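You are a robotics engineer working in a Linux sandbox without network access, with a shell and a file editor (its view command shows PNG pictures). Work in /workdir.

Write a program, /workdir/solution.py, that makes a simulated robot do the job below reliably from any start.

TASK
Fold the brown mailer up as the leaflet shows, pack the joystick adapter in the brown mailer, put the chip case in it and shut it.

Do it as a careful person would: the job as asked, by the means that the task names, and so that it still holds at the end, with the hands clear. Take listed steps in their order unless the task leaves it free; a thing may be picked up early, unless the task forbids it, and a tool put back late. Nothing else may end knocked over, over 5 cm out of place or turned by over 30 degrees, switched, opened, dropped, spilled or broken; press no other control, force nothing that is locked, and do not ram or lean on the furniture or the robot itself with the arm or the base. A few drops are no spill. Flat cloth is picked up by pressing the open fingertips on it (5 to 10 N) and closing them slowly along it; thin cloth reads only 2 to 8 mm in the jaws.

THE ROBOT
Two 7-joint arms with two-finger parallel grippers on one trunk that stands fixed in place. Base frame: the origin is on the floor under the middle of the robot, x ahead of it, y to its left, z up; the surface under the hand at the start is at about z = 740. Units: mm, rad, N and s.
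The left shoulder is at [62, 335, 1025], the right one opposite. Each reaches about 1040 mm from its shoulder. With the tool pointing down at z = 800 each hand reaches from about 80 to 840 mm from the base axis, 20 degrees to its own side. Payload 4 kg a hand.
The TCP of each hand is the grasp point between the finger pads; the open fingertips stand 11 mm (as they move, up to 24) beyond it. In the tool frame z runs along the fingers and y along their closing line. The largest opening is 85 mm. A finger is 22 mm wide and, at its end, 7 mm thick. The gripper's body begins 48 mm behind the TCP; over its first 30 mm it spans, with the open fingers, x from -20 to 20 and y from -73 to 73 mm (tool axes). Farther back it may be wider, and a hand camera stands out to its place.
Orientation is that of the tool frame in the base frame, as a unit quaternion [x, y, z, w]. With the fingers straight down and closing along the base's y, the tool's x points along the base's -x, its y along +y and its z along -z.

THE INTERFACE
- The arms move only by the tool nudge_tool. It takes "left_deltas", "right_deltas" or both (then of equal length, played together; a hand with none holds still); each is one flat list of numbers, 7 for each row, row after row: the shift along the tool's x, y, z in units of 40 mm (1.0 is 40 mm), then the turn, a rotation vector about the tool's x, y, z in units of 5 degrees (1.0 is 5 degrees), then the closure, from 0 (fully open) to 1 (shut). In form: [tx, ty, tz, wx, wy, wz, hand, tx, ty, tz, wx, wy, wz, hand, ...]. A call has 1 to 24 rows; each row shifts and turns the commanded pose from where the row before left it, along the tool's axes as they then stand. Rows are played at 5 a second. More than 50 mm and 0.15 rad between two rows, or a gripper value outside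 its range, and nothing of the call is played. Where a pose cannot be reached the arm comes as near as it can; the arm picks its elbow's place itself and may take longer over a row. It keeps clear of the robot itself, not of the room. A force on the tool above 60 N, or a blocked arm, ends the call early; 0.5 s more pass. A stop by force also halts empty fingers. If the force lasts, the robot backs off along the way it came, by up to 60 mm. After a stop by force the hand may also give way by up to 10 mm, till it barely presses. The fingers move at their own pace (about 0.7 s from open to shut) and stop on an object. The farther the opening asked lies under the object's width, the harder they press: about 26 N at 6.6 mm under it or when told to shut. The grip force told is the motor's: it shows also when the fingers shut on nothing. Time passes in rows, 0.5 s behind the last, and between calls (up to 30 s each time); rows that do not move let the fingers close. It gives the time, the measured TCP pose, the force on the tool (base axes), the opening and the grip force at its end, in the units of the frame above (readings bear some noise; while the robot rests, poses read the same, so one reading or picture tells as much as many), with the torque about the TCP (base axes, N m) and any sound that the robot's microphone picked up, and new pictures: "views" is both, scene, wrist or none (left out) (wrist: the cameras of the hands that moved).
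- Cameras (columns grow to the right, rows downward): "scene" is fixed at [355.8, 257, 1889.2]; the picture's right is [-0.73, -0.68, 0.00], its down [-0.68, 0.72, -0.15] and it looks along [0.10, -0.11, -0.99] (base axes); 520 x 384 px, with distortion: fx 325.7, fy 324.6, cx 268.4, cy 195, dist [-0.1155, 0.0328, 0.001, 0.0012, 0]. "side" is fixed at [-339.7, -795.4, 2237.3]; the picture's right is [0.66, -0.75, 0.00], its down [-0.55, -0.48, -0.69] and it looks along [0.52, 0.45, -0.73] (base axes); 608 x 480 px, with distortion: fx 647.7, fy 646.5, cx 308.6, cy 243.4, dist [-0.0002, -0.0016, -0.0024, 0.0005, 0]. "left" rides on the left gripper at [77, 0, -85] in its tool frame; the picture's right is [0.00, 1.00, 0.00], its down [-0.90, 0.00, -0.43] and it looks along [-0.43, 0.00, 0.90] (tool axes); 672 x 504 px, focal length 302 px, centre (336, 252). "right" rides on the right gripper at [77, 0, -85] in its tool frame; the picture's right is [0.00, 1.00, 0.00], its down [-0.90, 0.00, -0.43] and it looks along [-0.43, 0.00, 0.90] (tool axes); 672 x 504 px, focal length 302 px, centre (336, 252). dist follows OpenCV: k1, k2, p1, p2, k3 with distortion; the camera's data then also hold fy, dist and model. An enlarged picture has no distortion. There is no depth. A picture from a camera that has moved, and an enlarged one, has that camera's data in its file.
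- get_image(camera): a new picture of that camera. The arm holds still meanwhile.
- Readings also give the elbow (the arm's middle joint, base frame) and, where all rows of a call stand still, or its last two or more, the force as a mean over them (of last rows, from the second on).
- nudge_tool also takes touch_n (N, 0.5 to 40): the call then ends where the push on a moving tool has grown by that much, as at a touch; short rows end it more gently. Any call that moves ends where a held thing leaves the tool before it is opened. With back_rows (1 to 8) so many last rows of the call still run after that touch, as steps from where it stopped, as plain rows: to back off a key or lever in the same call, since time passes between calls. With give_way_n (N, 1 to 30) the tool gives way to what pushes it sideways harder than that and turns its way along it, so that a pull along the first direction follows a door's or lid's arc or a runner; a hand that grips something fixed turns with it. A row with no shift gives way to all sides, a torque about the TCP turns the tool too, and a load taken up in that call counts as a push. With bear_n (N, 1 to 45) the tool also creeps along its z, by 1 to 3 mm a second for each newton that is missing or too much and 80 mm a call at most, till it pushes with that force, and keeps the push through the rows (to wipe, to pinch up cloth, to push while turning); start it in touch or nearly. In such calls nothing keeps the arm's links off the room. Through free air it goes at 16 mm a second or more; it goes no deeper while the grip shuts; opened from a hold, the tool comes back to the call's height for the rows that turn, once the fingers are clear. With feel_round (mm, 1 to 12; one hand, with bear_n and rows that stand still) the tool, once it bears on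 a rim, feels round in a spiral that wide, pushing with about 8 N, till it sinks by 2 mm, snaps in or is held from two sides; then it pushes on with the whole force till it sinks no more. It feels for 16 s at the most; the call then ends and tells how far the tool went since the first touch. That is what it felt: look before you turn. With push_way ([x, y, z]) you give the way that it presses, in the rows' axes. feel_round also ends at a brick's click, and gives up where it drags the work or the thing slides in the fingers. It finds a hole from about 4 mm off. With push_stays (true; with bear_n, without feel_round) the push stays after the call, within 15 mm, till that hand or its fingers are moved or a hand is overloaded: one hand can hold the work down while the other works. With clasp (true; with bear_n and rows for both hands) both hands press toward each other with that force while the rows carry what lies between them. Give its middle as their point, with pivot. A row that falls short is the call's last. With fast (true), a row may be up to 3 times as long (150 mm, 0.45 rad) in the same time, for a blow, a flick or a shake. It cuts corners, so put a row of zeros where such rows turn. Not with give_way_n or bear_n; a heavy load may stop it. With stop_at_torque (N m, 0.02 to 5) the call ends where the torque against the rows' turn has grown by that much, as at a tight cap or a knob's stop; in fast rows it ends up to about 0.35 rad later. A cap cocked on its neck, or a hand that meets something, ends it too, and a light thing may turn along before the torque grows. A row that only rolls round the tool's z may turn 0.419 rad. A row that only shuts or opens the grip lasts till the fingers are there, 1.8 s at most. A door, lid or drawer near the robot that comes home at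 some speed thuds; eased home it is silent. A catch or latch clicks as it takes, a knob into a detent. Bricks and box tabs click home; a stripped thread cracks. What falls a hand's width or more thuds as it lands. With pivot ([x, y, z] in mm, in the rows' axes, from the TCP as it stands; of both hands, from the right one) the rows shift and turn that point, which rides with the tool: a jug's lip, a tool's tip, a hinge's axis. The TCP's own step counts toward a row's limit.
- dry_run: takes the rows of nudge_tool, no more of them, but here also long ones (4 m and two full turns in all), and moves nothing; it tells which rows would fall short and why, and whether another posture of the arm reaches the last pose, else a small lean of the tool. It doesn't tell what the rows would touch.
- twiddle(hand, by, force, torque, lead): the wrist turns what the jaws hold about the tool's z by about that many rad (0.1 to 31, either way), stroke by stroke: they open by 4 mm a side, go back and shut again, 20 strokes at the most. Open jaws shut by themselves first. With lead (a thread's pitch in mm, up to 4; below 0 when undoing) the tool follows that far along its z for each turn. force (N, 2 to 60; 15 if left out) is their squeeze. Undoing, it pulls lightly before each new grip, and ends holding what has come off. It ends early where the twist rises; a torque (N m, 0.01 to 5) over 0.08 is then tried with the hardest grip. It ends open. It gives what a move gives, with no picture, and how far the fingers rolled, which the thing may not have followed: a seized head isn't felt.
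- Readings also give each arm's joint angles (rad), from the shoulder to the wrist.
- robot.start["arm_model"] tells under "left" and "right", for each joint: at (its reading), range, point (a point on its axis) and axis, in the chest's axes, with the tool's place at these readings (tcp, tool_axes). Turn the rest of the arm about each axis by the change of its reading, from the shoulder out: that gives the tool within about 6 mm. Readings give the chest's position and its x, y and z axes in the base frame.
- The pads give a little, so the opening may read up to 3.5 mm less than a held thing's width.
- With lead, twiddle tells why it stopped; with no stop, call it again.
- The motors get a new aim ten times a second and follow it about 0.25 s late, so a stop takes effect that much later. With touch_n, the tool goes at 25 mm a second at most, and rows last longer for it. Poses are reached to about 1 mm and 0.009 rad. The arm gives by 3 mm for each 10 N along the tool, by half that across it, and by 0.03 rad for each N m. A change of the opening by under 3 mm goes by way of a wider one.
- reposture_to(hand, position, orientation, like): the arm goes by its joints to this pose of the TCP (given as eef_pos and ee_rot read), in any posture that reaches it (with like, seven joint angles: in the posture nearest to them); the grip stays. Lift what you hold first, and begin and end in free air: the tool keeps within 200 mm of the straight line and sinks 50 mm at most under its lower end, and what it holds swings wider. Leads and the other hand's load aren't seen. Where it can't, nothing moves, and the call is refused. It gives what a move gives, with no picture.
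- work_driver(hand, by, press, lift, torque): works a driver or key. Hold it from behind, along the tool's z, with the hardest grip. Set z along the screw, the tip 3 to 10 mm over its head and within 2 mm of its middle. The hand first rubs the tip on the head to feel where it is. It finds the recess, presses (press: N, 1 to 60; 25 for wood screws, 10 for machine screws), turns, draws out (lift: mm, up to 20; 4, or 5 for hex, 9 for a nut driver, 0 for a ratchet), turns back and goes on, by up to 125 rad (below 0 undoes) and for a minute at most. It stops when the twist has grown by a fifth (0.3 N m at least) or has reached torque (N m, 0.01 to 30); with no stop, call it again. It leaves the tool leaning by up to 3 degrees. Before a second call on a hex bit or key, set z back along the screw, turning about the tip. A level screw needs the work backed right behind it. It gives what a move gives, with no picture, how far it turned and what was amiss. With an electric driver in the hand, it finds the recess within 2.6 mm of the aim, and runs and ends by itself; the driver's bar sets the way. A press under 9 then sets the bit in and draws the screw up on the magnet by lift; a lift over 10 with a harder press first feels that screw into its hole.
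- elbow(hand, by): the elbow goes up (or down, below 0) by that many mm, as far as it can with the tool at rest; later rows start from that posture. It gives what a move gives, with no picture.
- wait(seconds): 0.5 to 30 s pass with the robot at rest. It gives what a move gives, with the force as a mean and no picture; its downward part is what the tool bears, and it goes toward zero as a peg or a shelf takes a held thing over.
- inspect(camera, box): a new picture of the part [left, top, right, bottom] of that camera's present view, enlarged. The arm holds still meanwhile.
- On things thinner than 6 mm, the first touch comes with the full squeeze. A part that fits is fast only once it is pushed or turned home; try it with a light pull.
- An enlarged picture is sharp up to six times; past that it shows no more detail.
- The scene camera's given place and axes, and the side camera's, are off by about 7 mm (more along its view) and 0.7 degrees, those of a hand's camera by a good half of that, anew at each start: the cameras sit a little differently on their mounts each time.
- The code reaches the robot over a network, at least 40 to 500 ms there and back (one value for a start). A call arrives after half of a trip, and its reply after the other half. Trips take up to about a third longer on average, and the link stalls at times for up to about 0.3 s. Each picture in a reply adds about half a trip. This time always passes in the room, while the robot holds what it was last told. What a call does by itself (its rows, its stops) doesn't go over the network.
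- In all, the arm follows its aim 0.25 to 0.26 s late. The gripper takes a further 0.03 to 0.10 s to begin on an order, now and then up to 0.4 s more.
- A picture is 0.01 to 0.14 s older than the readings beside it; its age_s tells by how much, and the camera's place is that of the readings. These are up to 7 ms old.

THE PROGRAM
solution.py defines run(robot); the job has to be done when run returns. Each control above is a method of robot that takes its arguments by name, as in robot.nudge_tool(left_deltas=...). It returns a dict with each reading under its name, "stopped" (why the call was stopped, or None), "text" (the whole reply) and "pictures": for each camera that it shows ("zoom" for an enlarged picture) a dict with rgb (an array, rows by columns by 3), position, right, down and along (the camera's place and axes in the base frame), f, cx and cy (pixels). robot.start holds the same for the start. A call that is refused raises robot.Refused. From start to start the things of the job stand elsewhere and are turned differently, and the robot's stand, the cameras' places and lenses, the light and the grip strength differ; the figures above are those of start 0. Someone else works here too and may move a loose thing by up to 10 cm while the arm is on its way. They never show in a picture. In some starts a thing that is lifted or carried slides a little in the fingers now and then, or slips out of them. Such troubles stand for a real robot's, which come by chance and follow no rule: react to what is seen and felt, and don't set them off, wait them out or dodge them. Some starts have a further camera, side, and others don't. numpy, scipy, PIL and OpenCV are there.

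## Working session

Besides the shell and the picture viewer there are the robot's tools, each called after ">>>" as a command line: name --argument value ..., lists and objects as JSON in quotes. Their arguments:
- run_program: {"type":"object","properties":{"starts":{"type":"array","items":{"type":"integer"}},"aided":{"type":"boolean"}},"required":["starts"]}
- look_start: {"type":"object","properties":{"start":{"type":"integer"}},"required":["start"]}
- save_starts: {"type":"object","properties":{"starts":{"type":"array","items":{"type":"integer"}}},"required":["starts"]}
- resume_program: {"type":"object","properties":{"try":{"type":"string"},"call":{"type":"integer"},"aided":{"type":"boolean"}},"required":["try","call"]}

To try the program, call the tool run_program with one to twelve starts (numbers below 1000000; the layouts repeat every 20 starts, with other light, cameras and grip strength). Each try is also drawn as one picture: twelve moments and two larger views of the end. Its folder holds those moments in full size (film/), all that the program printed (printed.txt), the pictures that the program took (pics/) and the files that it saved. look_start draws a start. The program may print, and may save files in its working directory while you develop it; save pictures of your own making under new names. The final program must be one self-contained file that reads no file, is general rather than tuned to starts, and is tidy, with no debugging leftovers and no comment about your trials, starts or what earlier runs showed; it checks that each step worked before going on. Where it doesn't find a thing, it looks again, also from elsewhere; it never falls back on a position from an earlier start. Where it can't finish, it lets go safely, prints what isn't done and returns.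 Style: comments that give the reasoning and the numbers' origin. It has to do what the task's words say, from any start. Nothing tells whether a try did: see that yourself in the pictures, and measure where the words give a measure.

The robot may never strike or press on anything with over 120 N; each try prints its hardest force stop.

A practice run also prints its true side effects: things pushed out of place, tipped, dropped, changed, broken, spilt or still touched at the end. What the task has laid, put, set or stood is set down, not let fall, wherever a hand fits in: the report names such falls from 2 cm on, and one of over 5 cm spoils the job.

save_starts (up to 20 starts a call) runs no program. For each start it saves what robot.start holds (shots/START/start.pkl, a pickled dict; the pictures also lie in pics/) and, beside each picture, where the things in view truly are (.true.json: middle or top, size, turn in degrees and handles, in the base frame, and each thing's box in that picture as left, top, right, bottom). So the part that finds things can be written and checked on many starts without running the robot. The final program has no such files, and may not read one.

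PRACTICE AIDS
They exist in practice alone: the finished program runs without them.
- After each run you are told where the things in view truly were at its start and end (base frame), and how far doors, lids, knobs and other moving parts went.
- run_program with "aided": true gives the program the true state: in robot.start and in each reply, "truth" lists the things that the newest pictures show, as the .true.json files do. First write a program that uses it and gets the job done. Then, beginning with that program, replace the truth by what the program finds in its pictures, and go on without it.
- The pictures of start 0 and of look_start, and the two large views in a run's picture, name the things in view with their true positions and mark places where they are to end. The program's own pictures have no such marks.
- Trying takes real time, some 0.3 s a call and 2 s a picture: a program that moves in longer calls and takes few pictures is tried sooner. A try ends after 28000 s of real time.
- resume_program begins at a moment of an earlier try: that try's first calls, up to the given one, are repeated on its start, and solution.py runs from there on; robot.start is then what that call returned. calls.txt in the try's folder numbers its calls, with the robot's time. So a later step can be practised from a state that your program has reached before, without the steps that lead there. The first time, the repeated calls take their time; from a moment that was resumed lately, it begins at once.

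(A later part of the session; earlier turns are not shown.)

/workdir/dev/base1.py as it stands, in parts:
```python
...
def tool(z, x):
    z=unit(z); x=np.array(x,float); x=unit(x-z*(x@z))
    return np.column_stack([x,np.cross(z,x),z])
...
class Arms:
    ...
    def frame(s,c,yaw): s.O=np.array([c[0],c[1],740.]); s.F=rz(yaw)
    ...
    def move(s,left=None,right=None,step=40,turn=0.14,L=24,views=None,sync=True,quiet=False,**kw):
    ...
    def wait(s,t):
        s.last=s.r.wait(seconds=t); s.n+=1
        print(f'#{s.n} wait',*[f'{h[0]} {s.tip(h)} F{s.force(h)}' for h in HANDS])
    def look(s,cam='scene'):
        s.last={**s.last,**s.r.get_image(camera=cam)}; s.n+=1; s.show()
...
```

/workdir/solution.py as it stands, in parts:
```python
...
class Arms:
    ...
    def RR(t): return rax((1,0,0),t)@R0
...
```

>>> resume_program --try "runs/017_start16" --call 12 --aided true

```text
start 16: the program ran to its end; ended at 77 s after 13 calls; force stops 0; side effects: mailer is still touched; picture: runs/018_start16/film.png
truly, at the start (base frame, mm): brown mailer middle [478.0, 65.0, 741.0], turned -79.0 degrees; joystick adapter middle [417.0, 369.0, 748.0], turned 88.0 degrees; brown mailer inside top [482.0, 66.0, 743.0], turned -79.0 degrees; chip case middle [435.0, -211.0, 748.0], turned 39.0 degrees; brown mailer right wall top middle [508.0, -90.0, 741.0], turned to 0.0 degrees (shut 90.0, open 0.0); brown mailer right inner wall middle [514.0, -123.0, 741.0], turned to 0.0 degrees (shut 90.0, open 0.0); brown mailer right outer wall middle [501.0, -57.0, 741.0], turned to -0.0 degrees (shut 90.0, open 0.0); brown mailer right back ear middle [584.0, -32.0, 741.0], turned to 0.0 degrees (shut 90.0, open 0.0); brown mailer left inner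 wall middle [442.0, 253.0, 741.0], turned to 0.0 degrees (shut 90.0, open 0.0); brown mailer right front ear middle [415.0, -64.0, 741.0], turned to -0.0 degrees (shut 90.0, open 0.0); brown mailer left back ear middle [540.0, 194.0, 741.0], turned to 0.0 degrees (shut 90.0, open 0.0); brown mailer left wall top middle [448.0, 220.0, 741.0], turned to 0.0 degrees (shut 90.0, open 0.0); brown mailer left lid wing middle [628.0, 200.0, 741.0], turned to 0.0 degrees (shut 90.0, open 0.0); brown mailer left outer wall middle [455.0, 187.0, 741.0], turned to -0.0 degrees (shut 90.0, open 0.0); brown mailer right lid wing middle [668.0, -5.0, 741.0], turned to 0.0 degrees (shut 90.0, open 0.0); brown mailer back wall middle [564.0, 81.0, 741.0], turned to -0.0 degrees (shut 90.0, open 0.0)
truly, at the end (base frame, mm): brown mailer middle [488.0, 65.0, 741.0], turned -79.0 degrees; joystick adapter middle [417.0, 369.0, 748.0], turned 88.0 degrees; brown mailer inside top [492.0, 65.0, 743.0], turned -79.0 degrees; chip case middle [435.0, -211.0, 748.0], turned 39.0 degrees; brown mailer front wall middle [416.0, 51.0, 767.0], turned to 57.6 degrees (shut 90.0, open 0.0); brown mailer back wall middle [573.0, 81.0, 742.0], turned to 0.1 degrees (shut 90.0, open 0.0); brown mailer right front ear middle [439.0, -62.0, 766.0], turned to 0.0 degrees (shut 90.0, open 0.0); brown mailer right outer wall middle [512.0, -57.0, 742.0], turned to 0.7 degrees (shut 90.0, open 0.0); brown mailer right back ear middle [594.0, -32.0, 742.0], turned to 0.5 degrees (shut 90.0, open 0.0); brown mailer right wall top middle [518.0, -90.0, 742.0], turned to -0.0 degrees (shut 90.0, open 0.0); brown mailer lid middle [657.0, 98.0, 742.0], turned to -0.2 degrees (shut 90.0, open 0.0); brown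 mailer left back ear middle [550.0, 194.0, 742.0], turned to 0.2 degrees (shut 90.0, open 0.0); brown mailer left front ear middle [395.0, 164.0, 766.0], turned to 0.0 degrees (shut 90.0, open 0.0); brown mailer left outer wall middle [464.0, 186.0, 742.0], turned to 0.4 degrees (shut 90.0, open 0.0); brown mailer right lid wing middle [678.0, -4.0, 742.0], turned to -0.0 degrees (shut 90.0, open 0.0); brown mailer right inner wall middle [524.0, -123.0, 743.0], turned to -0.0 degrees (shut 90.0, open 0.0)
truly, parts that move: brown mailer right wall top turns from 90 (shut) to 0 (open) degrees: 0 at the start, 0 to 0 on the way, -0 at the end; brown mailer right inner wall turns from 90 (shut) to 0 (open) degrees: 0 at the start, 0 to 0 on the way, -0 at the end; brown mailer right outer wall turns from 90 (shut) to 0 (open) degrees: -0 at the start, -0 to 0.8 on the way, 0.7 at the end; brown mailer right back ear turns from 90 (shut) to 0 (open) degrees: 0 at the start, 0 to 0.6 on the way, 0.5 at the end; brown mailer left inner wall turns from 90 (shut) to 0 (open) degrees: 0 at the start, 0 to 0 on the way, 0 at the end; brown mailer right front ear turns from 90 (shut) to 0 (open) degrees: -0 at the start, -0 to -0 on the way, 0 at the end; brown mailer left back ear turns from 90 (shut) to 0 (open) degrees: 0 at the start, 0 to 0.2 on the way, 0.2 at the end; brown mailer left wall top turns from 90 (shut) to 0 (open) degrees: 0 at the start, 0 to 0 on the way, 0 at the end
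#1 r [  35. -121.    0.] -> [  33.9 -121.     0.2] e0.3 F [0.1 0.2 0.5] w 85.2  
#2 r [  33.9 -121.     0.2] -> [  34.3 -116.4    0.2] e0.8 F [-0.5 -6.5  3.2] w 85.6  
#3 r [  34.3 -112.1   22.7] -> [  34.5 -107.3   21.3] e0.3 F [ 0.3 -5.4 -1.9] w 85.6  
   T 45.5s M[0. 0. 1.] y-79.0 t0 fw=24 rbe=1 row=1
#4 r [ 35.  -96.5  22.5] -> [ 34.6 -93.6  23.8] e0.8 F [ 0.5 -0.9 -3.8] w 85.4  
   T 48.6s M[0. 0. 1.] y-79.0 t0 fw=35 rbe=1 row=1
#5 r [ 35.  -89.7  31.8] -> [ 34.8 -89.3  31.6] e0.3 F [-1.3 -1.3 -5.1] w 85.4  
   T 50.7s M[0. 0. 1.] y-79.0 t0 fw=44 row=1
#6 r [ 35.  -80.7  39. ] -> [ 35.  -81.4  38.7] e0.5 F [-0.5 -2.9 -3.5] w 85.4  
   T 52.8s M[0. 0. 1.] y-79.0 t0 fw=57 row=1
#7 r [  35. -110.   10.] -> [  35.3 -109.7   11.9] e0.2 F [ 0.5  0.1 -0.2] w 85.4  
   T 55.2s M[0. 0. 1.] y-79.0 t0 fw=27 row=1
#8 r [ 35.  -58.5  45. ] -> [ 34.8 -60.5  45.1] e0.3 F [-0.5 -4.2  0. ] w 85.4  
   T 57.9s M[0. 0. 1.] y-79.0 t0 fw=85 row=1
#9 r [  35. -105.   20.] -> [  35.5 -102.2   19.5] e0.7 F [ 0.2 -0.  -0.2] w 85.4  
   T 60.3s M[0. 0. 1.] y-79.0 t0 fw=42 row=1
#10 r [ 35.  -35.7  39. ] -> [ 33.8 -40.3  44.3] e0.9 F [  3.  -14.3  10.6] w 86.3  
   T 63.2s M[0. 0. 1.] y-79.0 t0 fw=112 row=1
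#11 r [  35. -100.   30.] -> [ 35.5 -96.3  25.4] e1.0 F [-0.  -0.3  0.4] w 85.4  
   T 65.6s M[0. 0. 1.] y-79.0 t0 fw=58 row=1
#12 wait l [30.8 17.   4.6] F[-2.8  4.2 31.6] r [ 35.1 -58.   48.2] F[-0.  0. -0.]
   T 76.3s M[0. 0. 1.] y-79.0 t0 fw=58 row=1
```

```bash
cd /workdir
cat > tmp/lay.py <<'EOF'
import pickle,cv2,numpy as np
def proj(cam,P):
    P=P-cam['position']; d=P@cam['along']; x=(P@cam['right'])/d; y=(P@cam['down'])/d
    if 'dist' in cam:
        k1,k2,p1,p2,k3=cam['dist']; r2=np.minimum(x*x+y*y,2.5); f=1+k1*r2+k2*r2**2+k3*r2**3
        x,y=x*f+2*p1*x*y+p2*(r2+2*x*x), y*f+p1*(r2+2*y*y)+2*p2*x*y
    return cam['cx']+cam['f']*x,cam['cy']+cam.get('fy',cam['f'])*y
ims=[]
for i in range(20):
    s=pickle.load(open(f'shots/{i}/start.pkl','rb')); cam=s['pictures']['scene']
    y,x=np.meshgrid(np.arange(700,-500,-3.5),np.arange(1150,100,-3.5))
    u,v=proj(cam,np.stack([x,y,x*0+740],-1))
    im=cv2.remap(cam['rgb'][:,:,::-1].copy(),u.astype('f4'),v.astype('f4'),cv2.INTER_LINEAR)
    im=np.clip(im*(190/np.percentile(im,85)),0,255).astype('u1')
    for X in range(200,1001,200): cv2.line(im,(0,int((1150-X)/3.5)),(400,int((1150-X)/3.5)),(255,0,0),1); cv2.putText(im,str(X),(0,int((1150-X)/3.5)-2),0,.35,(255,0,0))
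    for Y in (-300,0,300): cv2.line(im,(int((700-Y)/3.5),0),(int((700-Y)/3.5),400),(255,0,0) if Y else (0,0,255),1)
    cv2.putText(im,str(i),(5,20),0,.7,(0,0,255),2); ims.append(im)
cv2.imwrite('tmp/m.png',np.vstack([np.hstack(ims[r*5:r*5+5]) for r in range(4)]))
EOF
python3 tmp/lay.py; grep -h -o '"name": "mailer leaflet[^}]*' shots/*/pics/*.true.json | sort -u | head
```

```text
(no output)
```

View /workdir/tmp/m.png

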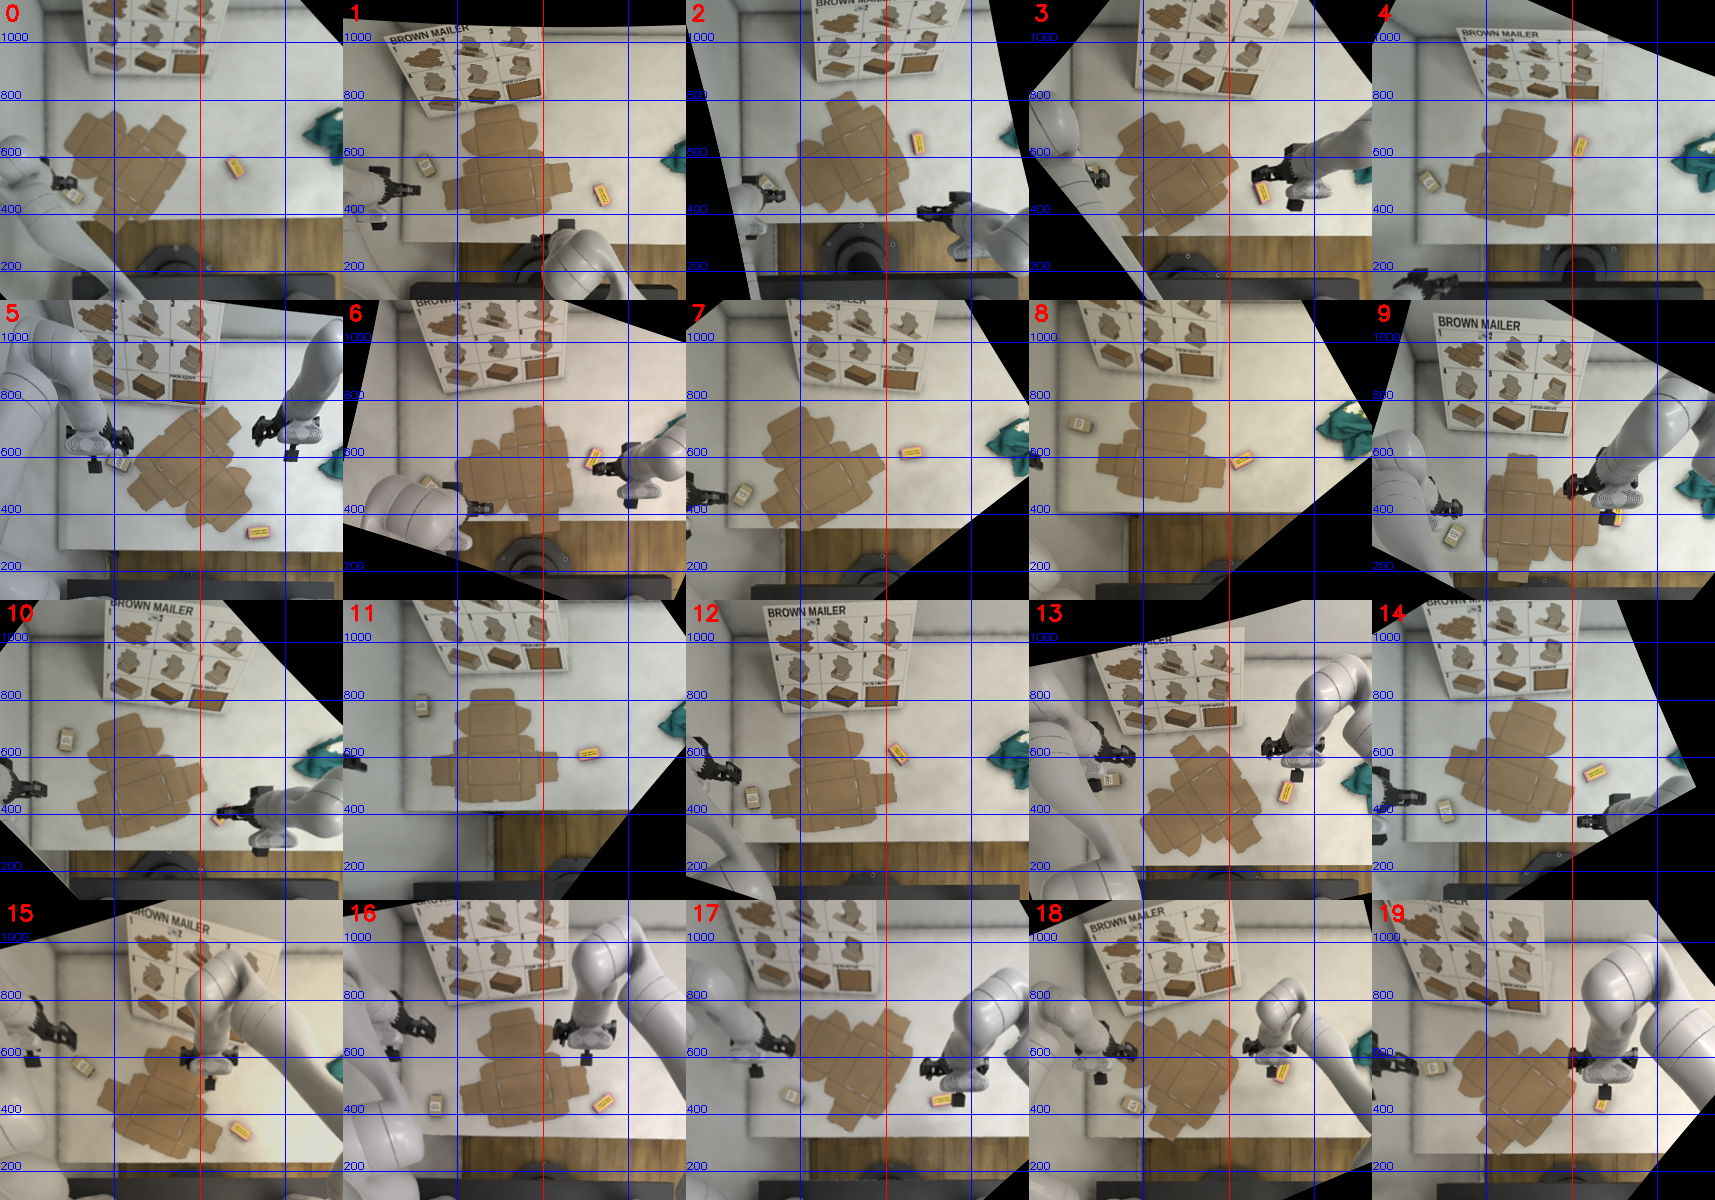

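```bash
cd /workdir; tail -3 runs/018_start16/calls.txt | tr '\n' ';'; cat dev/base1.py > solution.py; cat >> solution.py <<'EOF'
def run(robot):
    a=Arms(robot); a.frame((488,65),-79)
    RL=tool((0.55,-0.25,-1),(-1,0,0)); RR=tool((-0.3,0,-1),(1,0,0))
    a.move(left=[((20,30,25),None),((10,38,25),RL),((10,38,8),RL,1,2),((10,38,0),RL,1,3),((10,38,0),RL,1,2)],right=[((35,-130,80),None),((25,-125,60),RR,1),((25,-125,60),RR,1,3)])
    def P(f,r=45):
        f=np.radians(f); return np.array((25,-56.5-r*np.cos(f)-1.5*np.sin(f)-7.5,1.5+r*np.sin(f)-1.5*np.cos(f)+3))
    a.move(right=[((25,-115,35),RR),(P(75),RR,1,3),(P(90),RR,1,1),(P(105),RR,1,1),(P(120),RR,1,1),(P(120),RR,1,3)],views='wrist')
    a.move(right=[(P(90),RR,1,2),((25,-110,40),RR,1,2),((25,-110,40),RR,1,2)],views='wrist')
    a.move(right=[(P(90),RR,1,2),(P(105),RR,1,1),(P(120),RR,1,1),(P(120),RR,1,3)])
    a.wait(8)
    a.move(right=[(P(90),RR,1,2),((25,-110,40),RR,1,2),((25,-110,40),RR,1,2)],views='wrist')
    a.move(right=[(P(90),RR,1,2)]+[(P(f),RR,1,1) for f in (105,120,135,150,150,150,150)],views='wrist')
    a.move(right=[(P(120),RR,1,2),(P(90),RR,1,2),((25,-110,45),RR,1,2),((25,-110,45),RR,1,2)],views='wrist')
    a.move(right=[(P(90),RR,1,2)]+[(P(f),RR,1,1) for f in (105,120,135,150,160,170,176,176,176,176)],views='wrist')
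    a.move(right=[(P(150),RR,1,2),(P(120),RR,1,2),(P(90),RR,1,2),((25,-110,45),RR,1,2),((25,-110,45),RR,1,2)],views='wrist')
    a.wait(5); a.look('side')
EOF
```

```text
23 65.6 s nudge_tool;24 76.3 s wait;25 76.5 s get_image;
```

>>> resume_program --try "runs/018_start16" --call 23 --aided true

```text
start 16: the program ran to its end; ended at 103 s after 12 calls; force stops 0; side effects: mailer is still touched; picture: runs/019_start16/film.png
truly, at the start (base frame, mm): brown mailer middle [478.0, 65.0, 741.0], turned -79.0 degrees; joystick adapter middle [417.0, 369.0, 748.0], turned 88.0 degrees; brown mailer inside top [482.0, 66.0, 743.0], turned -79.0 degrees; chip case middle [435.0, -211.0, 748.0], turned 39.0 degrees; brown mailer right wall top middle [508.0, -90.0, 741.0], turned to 0.0 degrees (shut 90.0, open 0.0); brown mailer right inner wall middle [514.0, -123.0, 741.0], turned to 0.0 degrees (shut 90.0, open 0.0); brown mailer right outer wall middle [501.0, -57.0, 741.0], turned to -0.0 degrees (shut 90.0, open 0.0); brown mailer right back ear middle [584.0, -32.0, 741.0], turned to 0.0 degrees (shut 90.0, open 0.0); brown mailer left inner wall middle [442.0, 253.0, 741.0], turned to 0.0 degrees (shut 90.0, open 0.0); brown mailer right front ear middle [415.0, -64.0, 741.0], turned to -0.0 degrees (shut 90.0, open 0.0); brown mailer left back ear middle [540.0, 194.0, 741.0], turned to 0.0 degrees (shut 90.0, open 0.0); brown mailer left wall top middle [448.0, 220.0, 741.0], turned to 0.0 degrees (shut 90.0, open 0.0); brown mailer left lid wing middle [628.0, 200.0, 741.0], turned to 0.0 degrees (shut 90.0, open 0.0); brown mailer left outer wall middle [455.0, 187.0, 741.0], turned to -0.0 degrees (shut 90.0, open 0.0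); brown mailer right lid wing middle [668.0, -5.0, 741.0], turned to 0.0 degrees (shut 90.0, open 0.0); brown mailer back wall middle [564.0, 81.0, 741.0], turned to -0.0 degrees (shut 90.0, open 0.0)
truly, at the end (base frame, mm): brown mailer middle [493.0, 76.0, 741.0], turned -79.0 degrees; joystick adapter middle [417.0, 369.0, 748.0], turned 88.0 degrees; brown mailer inside top [497.0, 77.0, 743.0], turned -79.0 degrees; chip case middle [435.0, -211.0, 748.0], turned 39.0 degrees; brown mailer back wall middle [579.0, 93.0, 741.0], turned to 0.0 degrees (shut 90.0, open 0.0); brown mailer front wall middle [435.0, 64.0, 772.0], turned to 83.5 degrees (shut 90.0, open 0.0); brown mailer right front ear middle [443.0, -47.0, 769.0], turned to -32.7 degrees (shut 90.0, open 0.0); brown mailer right outer wall middle [518.0, -46.0, 742.0], turned to 0.1 degrees (shut 90.0, open 0.0); brown mailer right back ear middle [600.0, -20.0, 742.0], turned to 0.5 degrees (shut 90.0, open 0.0); brown mailer left outer wall middle [469.0, 197.0, 742.0], turned to 0.0 degrees (shut 90.0, open 0.0); brown mailer left back ear middle [555.0, 205.0, 742.0], turned to 0.2 degrees (shut 90.0, open 0.0); brown mailer lid middle [663.0, 110.0, 742.0], turned to -0.0 degrees (shut 90.0, open 0.0); brown mailer right wall top middle [524.0, -79.0, 742.0], turned to -0.0 degrees (shut 90.0, open 0.0); brown mailer left front ear middle [400.0, 170.0, 769.0], turned to -32.7 degrees (shut 90.0, open 0.0); brown mailer left wall top middle [463.0, 231.0, 742.0], turned to -0.0 degrees (shut 90.0, open 0.0); brown mailer right lid wing middle [684.0, 7.0, 742.0], turned to 0.0 degrees (shut 90.0, open 0.0)
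truly, parts that move: brown mailer right wall top turns from 90 (shut) to 0 (open) degrees: 0 at the start, 0 to 0 on the way, -0 at the end; brown mailer right inner wall turns from 90 (shut) to 0 (open) degrees: 0 at the start, 0 to 0 on the way, -0 at the end; brown mailer right outer wall turns from 90 (shut) to 0 (open) degrees: -0 at the start, -0 to 0.8 on the way, 0.1 at the end; brown mailer right back ear turns from 90 (shut) to 0 (open) degrees: 0 at the start, 0 to 0.6 on the way, 0.5 at the end; brown mailer left inner wall turns from 90 (shut) to 0 (open) degrees: 0 at the start, 0 to 0 on the way, 0 at the end; brown mailer right front ear turns from 90 (shut) to 0 (open) degrees: -0 at the start, -51.3 to -0 on the way, -32.7 at the end; brown mailer left back ear turns from 90 (shut) to 0 (open) degrees: 0 at the start, 0 to 0.2 on the way, 0.2 at the end; brown mailer left wall top turns from 90 (shut) to 0 (open) degrees: 0 at the start, 0 to 0 on the way, -0 at the end
#1 l [10. 38.  0.] -> [12.1 29.   7.1] e1.0 F [ -6.2 -10.   49.7] w 0.2  
#1 r [  25. -125.   60.] -> [  25.7 -125.2   59.6] e0.3 F [-0.2 -0.   0.2] w 0.2  
#2 r [ 25.  -42.8  44.2] -> [ 24.9 -42.7  44. ] e0.2 F [-1.3 -1.9  2.2] w 0.2  
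   T 71.8s M[-10.   6.   1.] y-79.0 t0 fw=113
#3 r [  25. -110.   40.] -> [  23.6 -110.4   39.9] e0.5 F [-0.  -0.5 -0.3] w 0.2  
   T 73.8s M[-10.   6.   1.] y-79.0 t0 fw=61
#4 r [ 25.  -42.8  44.2] -> [ 25.7 -42.4  44.7] e0.1 F [-0.6 -1.9  1.9] w 0.2  
#5 wait l [12.6 29.9  7.2] F[-6.  -9.8 49.8] r [ 25.8 -42.6  44.7] F[ 0.8 -1.6  1.8]
#6 r [  25. -110.   40.] -> [  24.8 -109.    39.2] e0.5 F [-0.  -0.2 -0.4] w 0.2  
   T 86.4s M[-9.8  7.   1. ] y-79.0 t0 fw=66
#7 r [ 25.  -25.8  28.3] -> [ 24.8 -25.6  31.3] e0.1 F [ 0.7 -3.6  6.3] w 0.2  
   T 88.9s M[-9.8  7.   1. ] y-79.0 t0 fw=137 lfe=-4 rfe=-4
#8 r [  25. -110.   45.] -> [  26.3 -110.5   42.5] e0.5 F [ 0.  -0.5  0.1] w 0.2  
   T 91.3s M[-9.8  7.   1. ] y-79.0 t0 fw=73 lfe=-1 rfe=-1
#9 r [ 25.  -19.2   9.1] -> [ 23.8 -19.1  20.8] e0.2 F [  4.5 -11.8  27.8] w 0.2  
   T 94.4s M[-9.8  7.   1. ] y-79.0 t0 fw=154 lfe=-51 rfe=-51
#10 r [  25. -110.   45.] -> [  25.1 -109.4   32.6] e0.3 F [-0.1 -0.3 -0.2] w 0.2  
   T 97.2s M[-9.8  7.   1. ] y-79.0 t0 fw=84 lfe=-33 rfe=-33
#11 wait l [12.6 30.6  7.2] F[-5.2 -8.9 49.3] r [  25.2 -109.3   32.5] F[-0.1 -0.1  0.1]
   T 102.9s M[-9.8  7.   1. ] y-79.0 t0 fw=84 lfe=-33 rfe=-33
```

```bash
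cd /workdir; ls; cat dev/base1.py; ls runs
```

```text
dev
pics
runs
shots
solution.py
start0
tmp
import numpy as np, cv2, json, pickle
from scipy.spatial.transform import Rotation as Rot
np.set_printoptions(precision=1,suppress=True,linewidth=200)
HANDS=('left','right')
def unit(v):
    v=np.array(v,float); return v/np.linalg.norm(v)
def tool(z, x):
    z=unit(z); x=np.array(x,float); x=unit(x-z*(x@z))
    return np.column_stack([x,np.cross(z,x),z])
def rz(deg): return Rot.from_euler('z',deg,degrees=True).as_matrix()
def rax(ax,deg): return Rot.from_rotvec(unit(ax)*np.radians(deg)).as_matrix()
def tipz(w): return 11+np.sqrt(57.5**2-(w/2-5.7)**2)-44.2
def LV(L): return np.array([0,0,L],float) if np.isscalar(L) else np.array(L,float)
class Arms:
    def __init__(s, robot):
        s.r=robot; s.last=robot.start; s.p={}; s.R={}
        s.g={h:float(np.clip(1-robot.start[h+'_width']/85,0,1)) for h in HANDS}
        for h in HANDS:
            if s.g[h]>0.93: s.g[h]=1.0
        s.sync(); s.n=0
        s.O=np.zeros(3); s.F=np.eye(3)
    def frame(s,c,yaw): s.O=np.array([c[0],c[1],740.]); s.F=rz(yaw)
    def meas(s,h): return np.array(s.last[h+'_eef_pos'],float),Rot.from_quat(s.last[h+'_ee_rot']).as_matrix()
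    def sync(s,hs=HANDS):
        for h in hs: s.p[h],s.R[h]=s.meas(h)
    def tip(s,h,L=24):
        p,R=s.meas(h); return s.F.T@(p+R@LV(L)-s.O)
    def force(s,h): return s.F.T@np.array(s.last.get(h+'_mean force',s.last[h+'_ft_force']))
    def rows(s,h,way,step,turn,L):
        out=[]; p,R,g=s.p[h],s.R[h],s.g[h]
        for w in way:
            R1=R if w[1] is None else s.F@w[1]; t1=s.O+s.F@np.array(w[0],float); t0=p+R@LV(L)
            if len(w)>2 and w[2] is not None: g=w[2]
            rv=Rot.from_matrix(R.T@R1).as_rotvec()
            n=int(max(1,np.ceil(np.linalg.norm(t1-t0)/step-1e-6),np.ceil(np.linalg.norm(rv)/turn-1e-6)))
            if len(w)>3: n=w[3]
            for i in range(1,n+1):
                Rn=R@Rot.from_rotvec(rv/n).as_matrix(); pn=t0+(t1-t0)*i/n-Rn@LV(L)
                out.append((list(R.T@(pn-p)/40)+list(np.degrees(rv/n)/5)+[g],pn,Rn,g)); p,R=pn,Rn
        return out
    def move(s,left=None,right=None,step=40,turn=0.14,L=24,views=None,sync=True,quiet=False,**kw):
        ways={h:w for h,w in(('left',left),('right',right)) if w is not None}
        if sync: s.sync(list(ways))
        rows={h:s.rows(h,w,step,turn,L) for h,w in ways.items()}
        n=max(map(len,rows.values()))
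        for h,r in rows.items():
            r+= [([0]*6+[r[-1][3]],)+r[-1][1:]]*(n-len(r))
        for i in range(0,n,24):
            a={h+'_deltas':[float(x) for q in r[i:i+24] for x in q[0]] for h,r in rows.items()}
            if views and i+24>=n: a['views']=views
            s.last=s.r.nudge_tool(**a,**kw); s.n+=1
            for h,r in rows.items(): _,s.p[h],s.R[h],s.g[h]=r[min(i+23,n-1)]
            if s.last['stopped']: s.sync(list(ways)); break
        if not quiet:
          for h in ways:
            er=np.degrees(Rot.from_matrix(s.meas(h)[1].T@rows[h][-1][2]).magnitude())
            print(f'#{s.n}',h[0],np.array(ways[h][-1][0],float),'->',s.tip(h,L),f'e{er:.1f} F',s.force(h),'w',s.last[h+'_width'],(s.last['stopped'] or '')[:90],s.last.get('sound',''))
        if views: s.show()
        return s.last
    def wait(s,t):
        s.last=s.r.wait(seconds=t); s.n+=1
        print(f'#{s.n} wait',*[f'{h[0]} {s.tip(h)} F{s.force(h)}' for h in HANDS])
    def look(s,cam='scene'):
        s.last={**s.last,**s.r.get_image(camera=cam)}; s.n+=1; s.show()
    def show(s):
        T=s.last.get('truth') or []
        o=[]
        for t in T:
            if t['name']=='brown mailer': o.append(f"M{s.F.T@(np.array(t['centre'])-s.O)} y{t['yaw']} t{t['tilt']}")
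            if 'now' in t and abs(t['now'])>0.5: o.append(''.join(w[0] for w in t['name'].split()[2:])+f"={t['now']:.0f}")
        print('   T',f"{s.last.get('time_s')}s",' '.join(sorted(o)))
    def post(s,h,p,R,like=None,L=24):
        Rb=s.F@R; pb=s.O+s.F@np.array(p,float)-Rb@LV(L)
        kw={} if like is None else {'like':list(map(float,like))}
        s.last=s.r.reposture_to(hand=h,position=list(map(float,pb)),orientation=list(map(float,Rot.from_matrix(Rb).as_quat())),**kw); s.n+=1
        s.sync([h]); print(f'#{s.n} post',h,s.tip(h,L),np.array(s.last[h+'_joint angles']).round(2).tolist())
D=(0,0,-1)
def ang(a,name):
    for t in a.last.get('truth') or []:
        if t['name']=='brown mailer '+name: return t['now']
002_start16
003_start16
004_start16
005_start16
006_start16
007_start16
008_start16
009_start16
010_start16
011_start16
012_start16
013_start16
014_start16
015_start16
016_start16
017_start16
018_start16
019_start16
```

```bash
cd /workdir; cat solution.py | tail -60; ls runs/019_start16 runs/019_start16/pics; cat runs/019_start16/calls.txt | tail -30
```

```text
            for i in range(1,n+1):
                Rn=R@Rot.from_rotvec(rv/n).as_matrix(); pn=t0+(t1-t0)*i/n-Rn@LV(L)
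                out.append((list(R.T@(pn-p)/40)+list(np.degrees(rv/n)/5)+[g],pn,Rn,g)); p,R=pn,Rn
        return out
    def move(s,left=None,right=None,step=40,turn=0.14,L=24,views=None,sync=True,quiet=False,**kw):
        ways={h:w for h,w in(('left',left),('right',right)) if w is not None}
        if sync: s.sync(list(ways))
        rows={h:s.rows(h,w,step,turn,L) for h,w in ways.items()}
        n=max(map(len,rows.values()))
        for h,r in rows.items():
            r+= [([0]*6+[r[-1][3]],)+r[-1][1:]]*(n-len(r))
        for i in range(0,n,24):
            a={h+'_deltas':[float(x) for q in r[i:i+24] for x in q[0]] for h,r in rows.items()}
            if views and i+24>=n: a['views']=views
            s.last=s.r.nudge_tool(**a,**kw); s.n+=1
            for h,r in rows.items(): _,s.p[h],s.R[h],s.g[h]=r[min(i+23,n-1)]
            if s.last['stopped']: s.sync(list(ways)); break
        if not quiet:
          for h in ways:
            er=np.degrees(Rot.from_matrix(s.meas(h)[1].T@rows[h][-1][2]).magnitude())
            print(f'#{s.n}',h[0],np.array(ways[h][-1][0],float),'->',s.tip(h,L),f'e{er:.1f} F',s.force(h),'w',s.last[h+'_width'],(s.last['stopped'] or '')[:90],s.last.get('sound',''))
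        if views: s.show()
        return s.last
    def wait(s,t):
        s.last=s.r.wait(seconds=t); s.n+=1
        print(f'#{s.n} wait',*[f'{h[0]} {s.tip(h)} F{s.force(h)}' for h in HANDS])
    def look(s,cam='scene'):
        s.last={**s.last,**s.r.get_image(camera=cam)}; s.n+=1; s.show()
    def show(s):
        T=s.last.get('truth') or []
        o=[]
        for t in T:
            if t['name']=='brown mailer': o.append(f"M{s.F.T@(np.array(t['centre'])-s.O)} y{t['yaw']} t{t['tilt']}")
            if 'now' in t and abs(t['now'])>0.5: o.append(''.join(w[0] for w in t['name'].split()[2:])+f"={t['now']:.0f}")
        print('   T',f"{s.last.get('time_s')}s",' '.join(sorted(o)))
    def post(s,h,p,R,like=None,L=24):
        Rb=s.F@R; pb=s.O+s.F@np.array(p,float)-Rb@LV(L)
        kw={} if like is None else {'like':list(map(float,like))}
        s.last=s.r.reposture_to(hand=h,position=list(map(float,pb)),orientation=list(map(float,Rot.from_matrix(Rb).as_quat())),**kw); s.n+=1
        s.sync([h]); print(f'#{s.n} post',h,s.tip(h,L),np.array(s.last[h+'_joint angles']).round(2).tolist())
D=(0,0,-1)
def ang(a,name):
    for t in a.last.get('truth') or []:
        if t['name']=='brown mailer '+name: return t['now']
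def run(robot):
    a=Arms(robot); a.frame((488,65),-79)
    RL=tool((0.55,-0.25,-1),(-1,0,0)); RR=tool((-0.3,0,-1),(1,0,0))
    a.move(left=[((20,30,25),None),((10,38,25),RL),((10,38,8),RL,1,2),((10,38,0),RL,1,3),((10,38,0),RL,1,2)],right=[((35,-130,80),None),((25,-125,60),RR,1),((25,-125,60),RR,1,3)])
    def P(f,r=45):
        f=np.radians(f); return np.array((25,-56.5-r*np.cos(f)-1.5*np.sin(f)-7.5,1.5+r*np.sin(f)-1.5*np.cos(f)+3))
    a.move(right=[((25,-115,35),RR),(P(75),RR,1,3),(P(90),RR,1,1),(P(105),RR,1,1),(P(120),RR,1,1),(P(120),RR,1,3)],views='wrist')
    a.move(right=[(P(90),RR,1,2),((25,-110,40),RR,1,2),((25,-110,40),RR,1,2)],views='wrist')
    a.move(right=[(P(90),RR,1,2),(P(105),RR,1,1),(P(120),RR,1,1),(P(120),RR,1,3)])
    a.wait(8)
    a.move(right=[(P(90),RR,1,2),((25,-110,40),RR,1,2),((25,-110,40),RR,1,2)],views='wrist')
    a.move(right=[(P(90),RR,1,2)]+[(P(f),RR,1,1) for f in (105,120,135,150,150,150,150)],views='wrist')
    a.move(right=[(P(120),RR,1,2),(P(90),RR,1,2),((25,-110,45),RR,1,2),((25,-110,45),RR,1,2)],views='wrist')
    a.move(right=[(P(90),RR,1,2)]+[(P(f),RR,1,1) for f in (105,120,135,150,160,170,176,176,176,176)],views='wrist')
    a.move(right=[(P(150),RR,1,2),(P(120),RR,1,2),(P(90),RR,1,2),((25,-110,45),RR,1,2),((25,-110,45),RR,1,2)],views='wrist')
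    a.wait(5); a.look('side')
runs/019_start16:
calls.txt
film
film.png
pics
printed.txt
solution.py

runs/019_start16/pics:
035_right.json
035_right.png
038_right.json
038_right.png
039_right.json
039_right.png
044_right.json
044_right.png
045_right.json
045_right.png
046_right.json
046_right.png
048_right.json
048_right.png
049_right.json
049_right.png
053_side.json
053_side.png
6 22.0 s nudge_tool
7 24.4 s nudge_tool
8 28.1 s nudge_tool
9 30.2 s nudge_tool
10 32.3 s nudge_tool
11 34.5 s nudge_tool
12 36.7 s nudge_tool
13 40.0 s nudge_tool
14 42.0 s nudge_tool
15 45.5 s nudge_tool
16 48.4 s nudge_tool
17 50.5 s nudge_tool
18 52.5 s nudge_tool
19 54.9 s nudge_tool
20 57.6 s nudge_tool
21 59.8 s nudge_tool
22 62.8 s nudge_tool
23 65.0 s nudge_tool
24 69.2 s nudge_tool
25 71.8 s nudge_tool
26 73.8 s nudge_tool
27 75.9 s nudge_tool
28 84.5 s wait
29 86.4 s nudge_tool
30 88.9 s nudge_tool
31 91.3 s nudge_tool
32 94.4 s nudge_tool
33 97.2 s nudge_tool
34 102.9 s wait
35 103.0 s get_image
```

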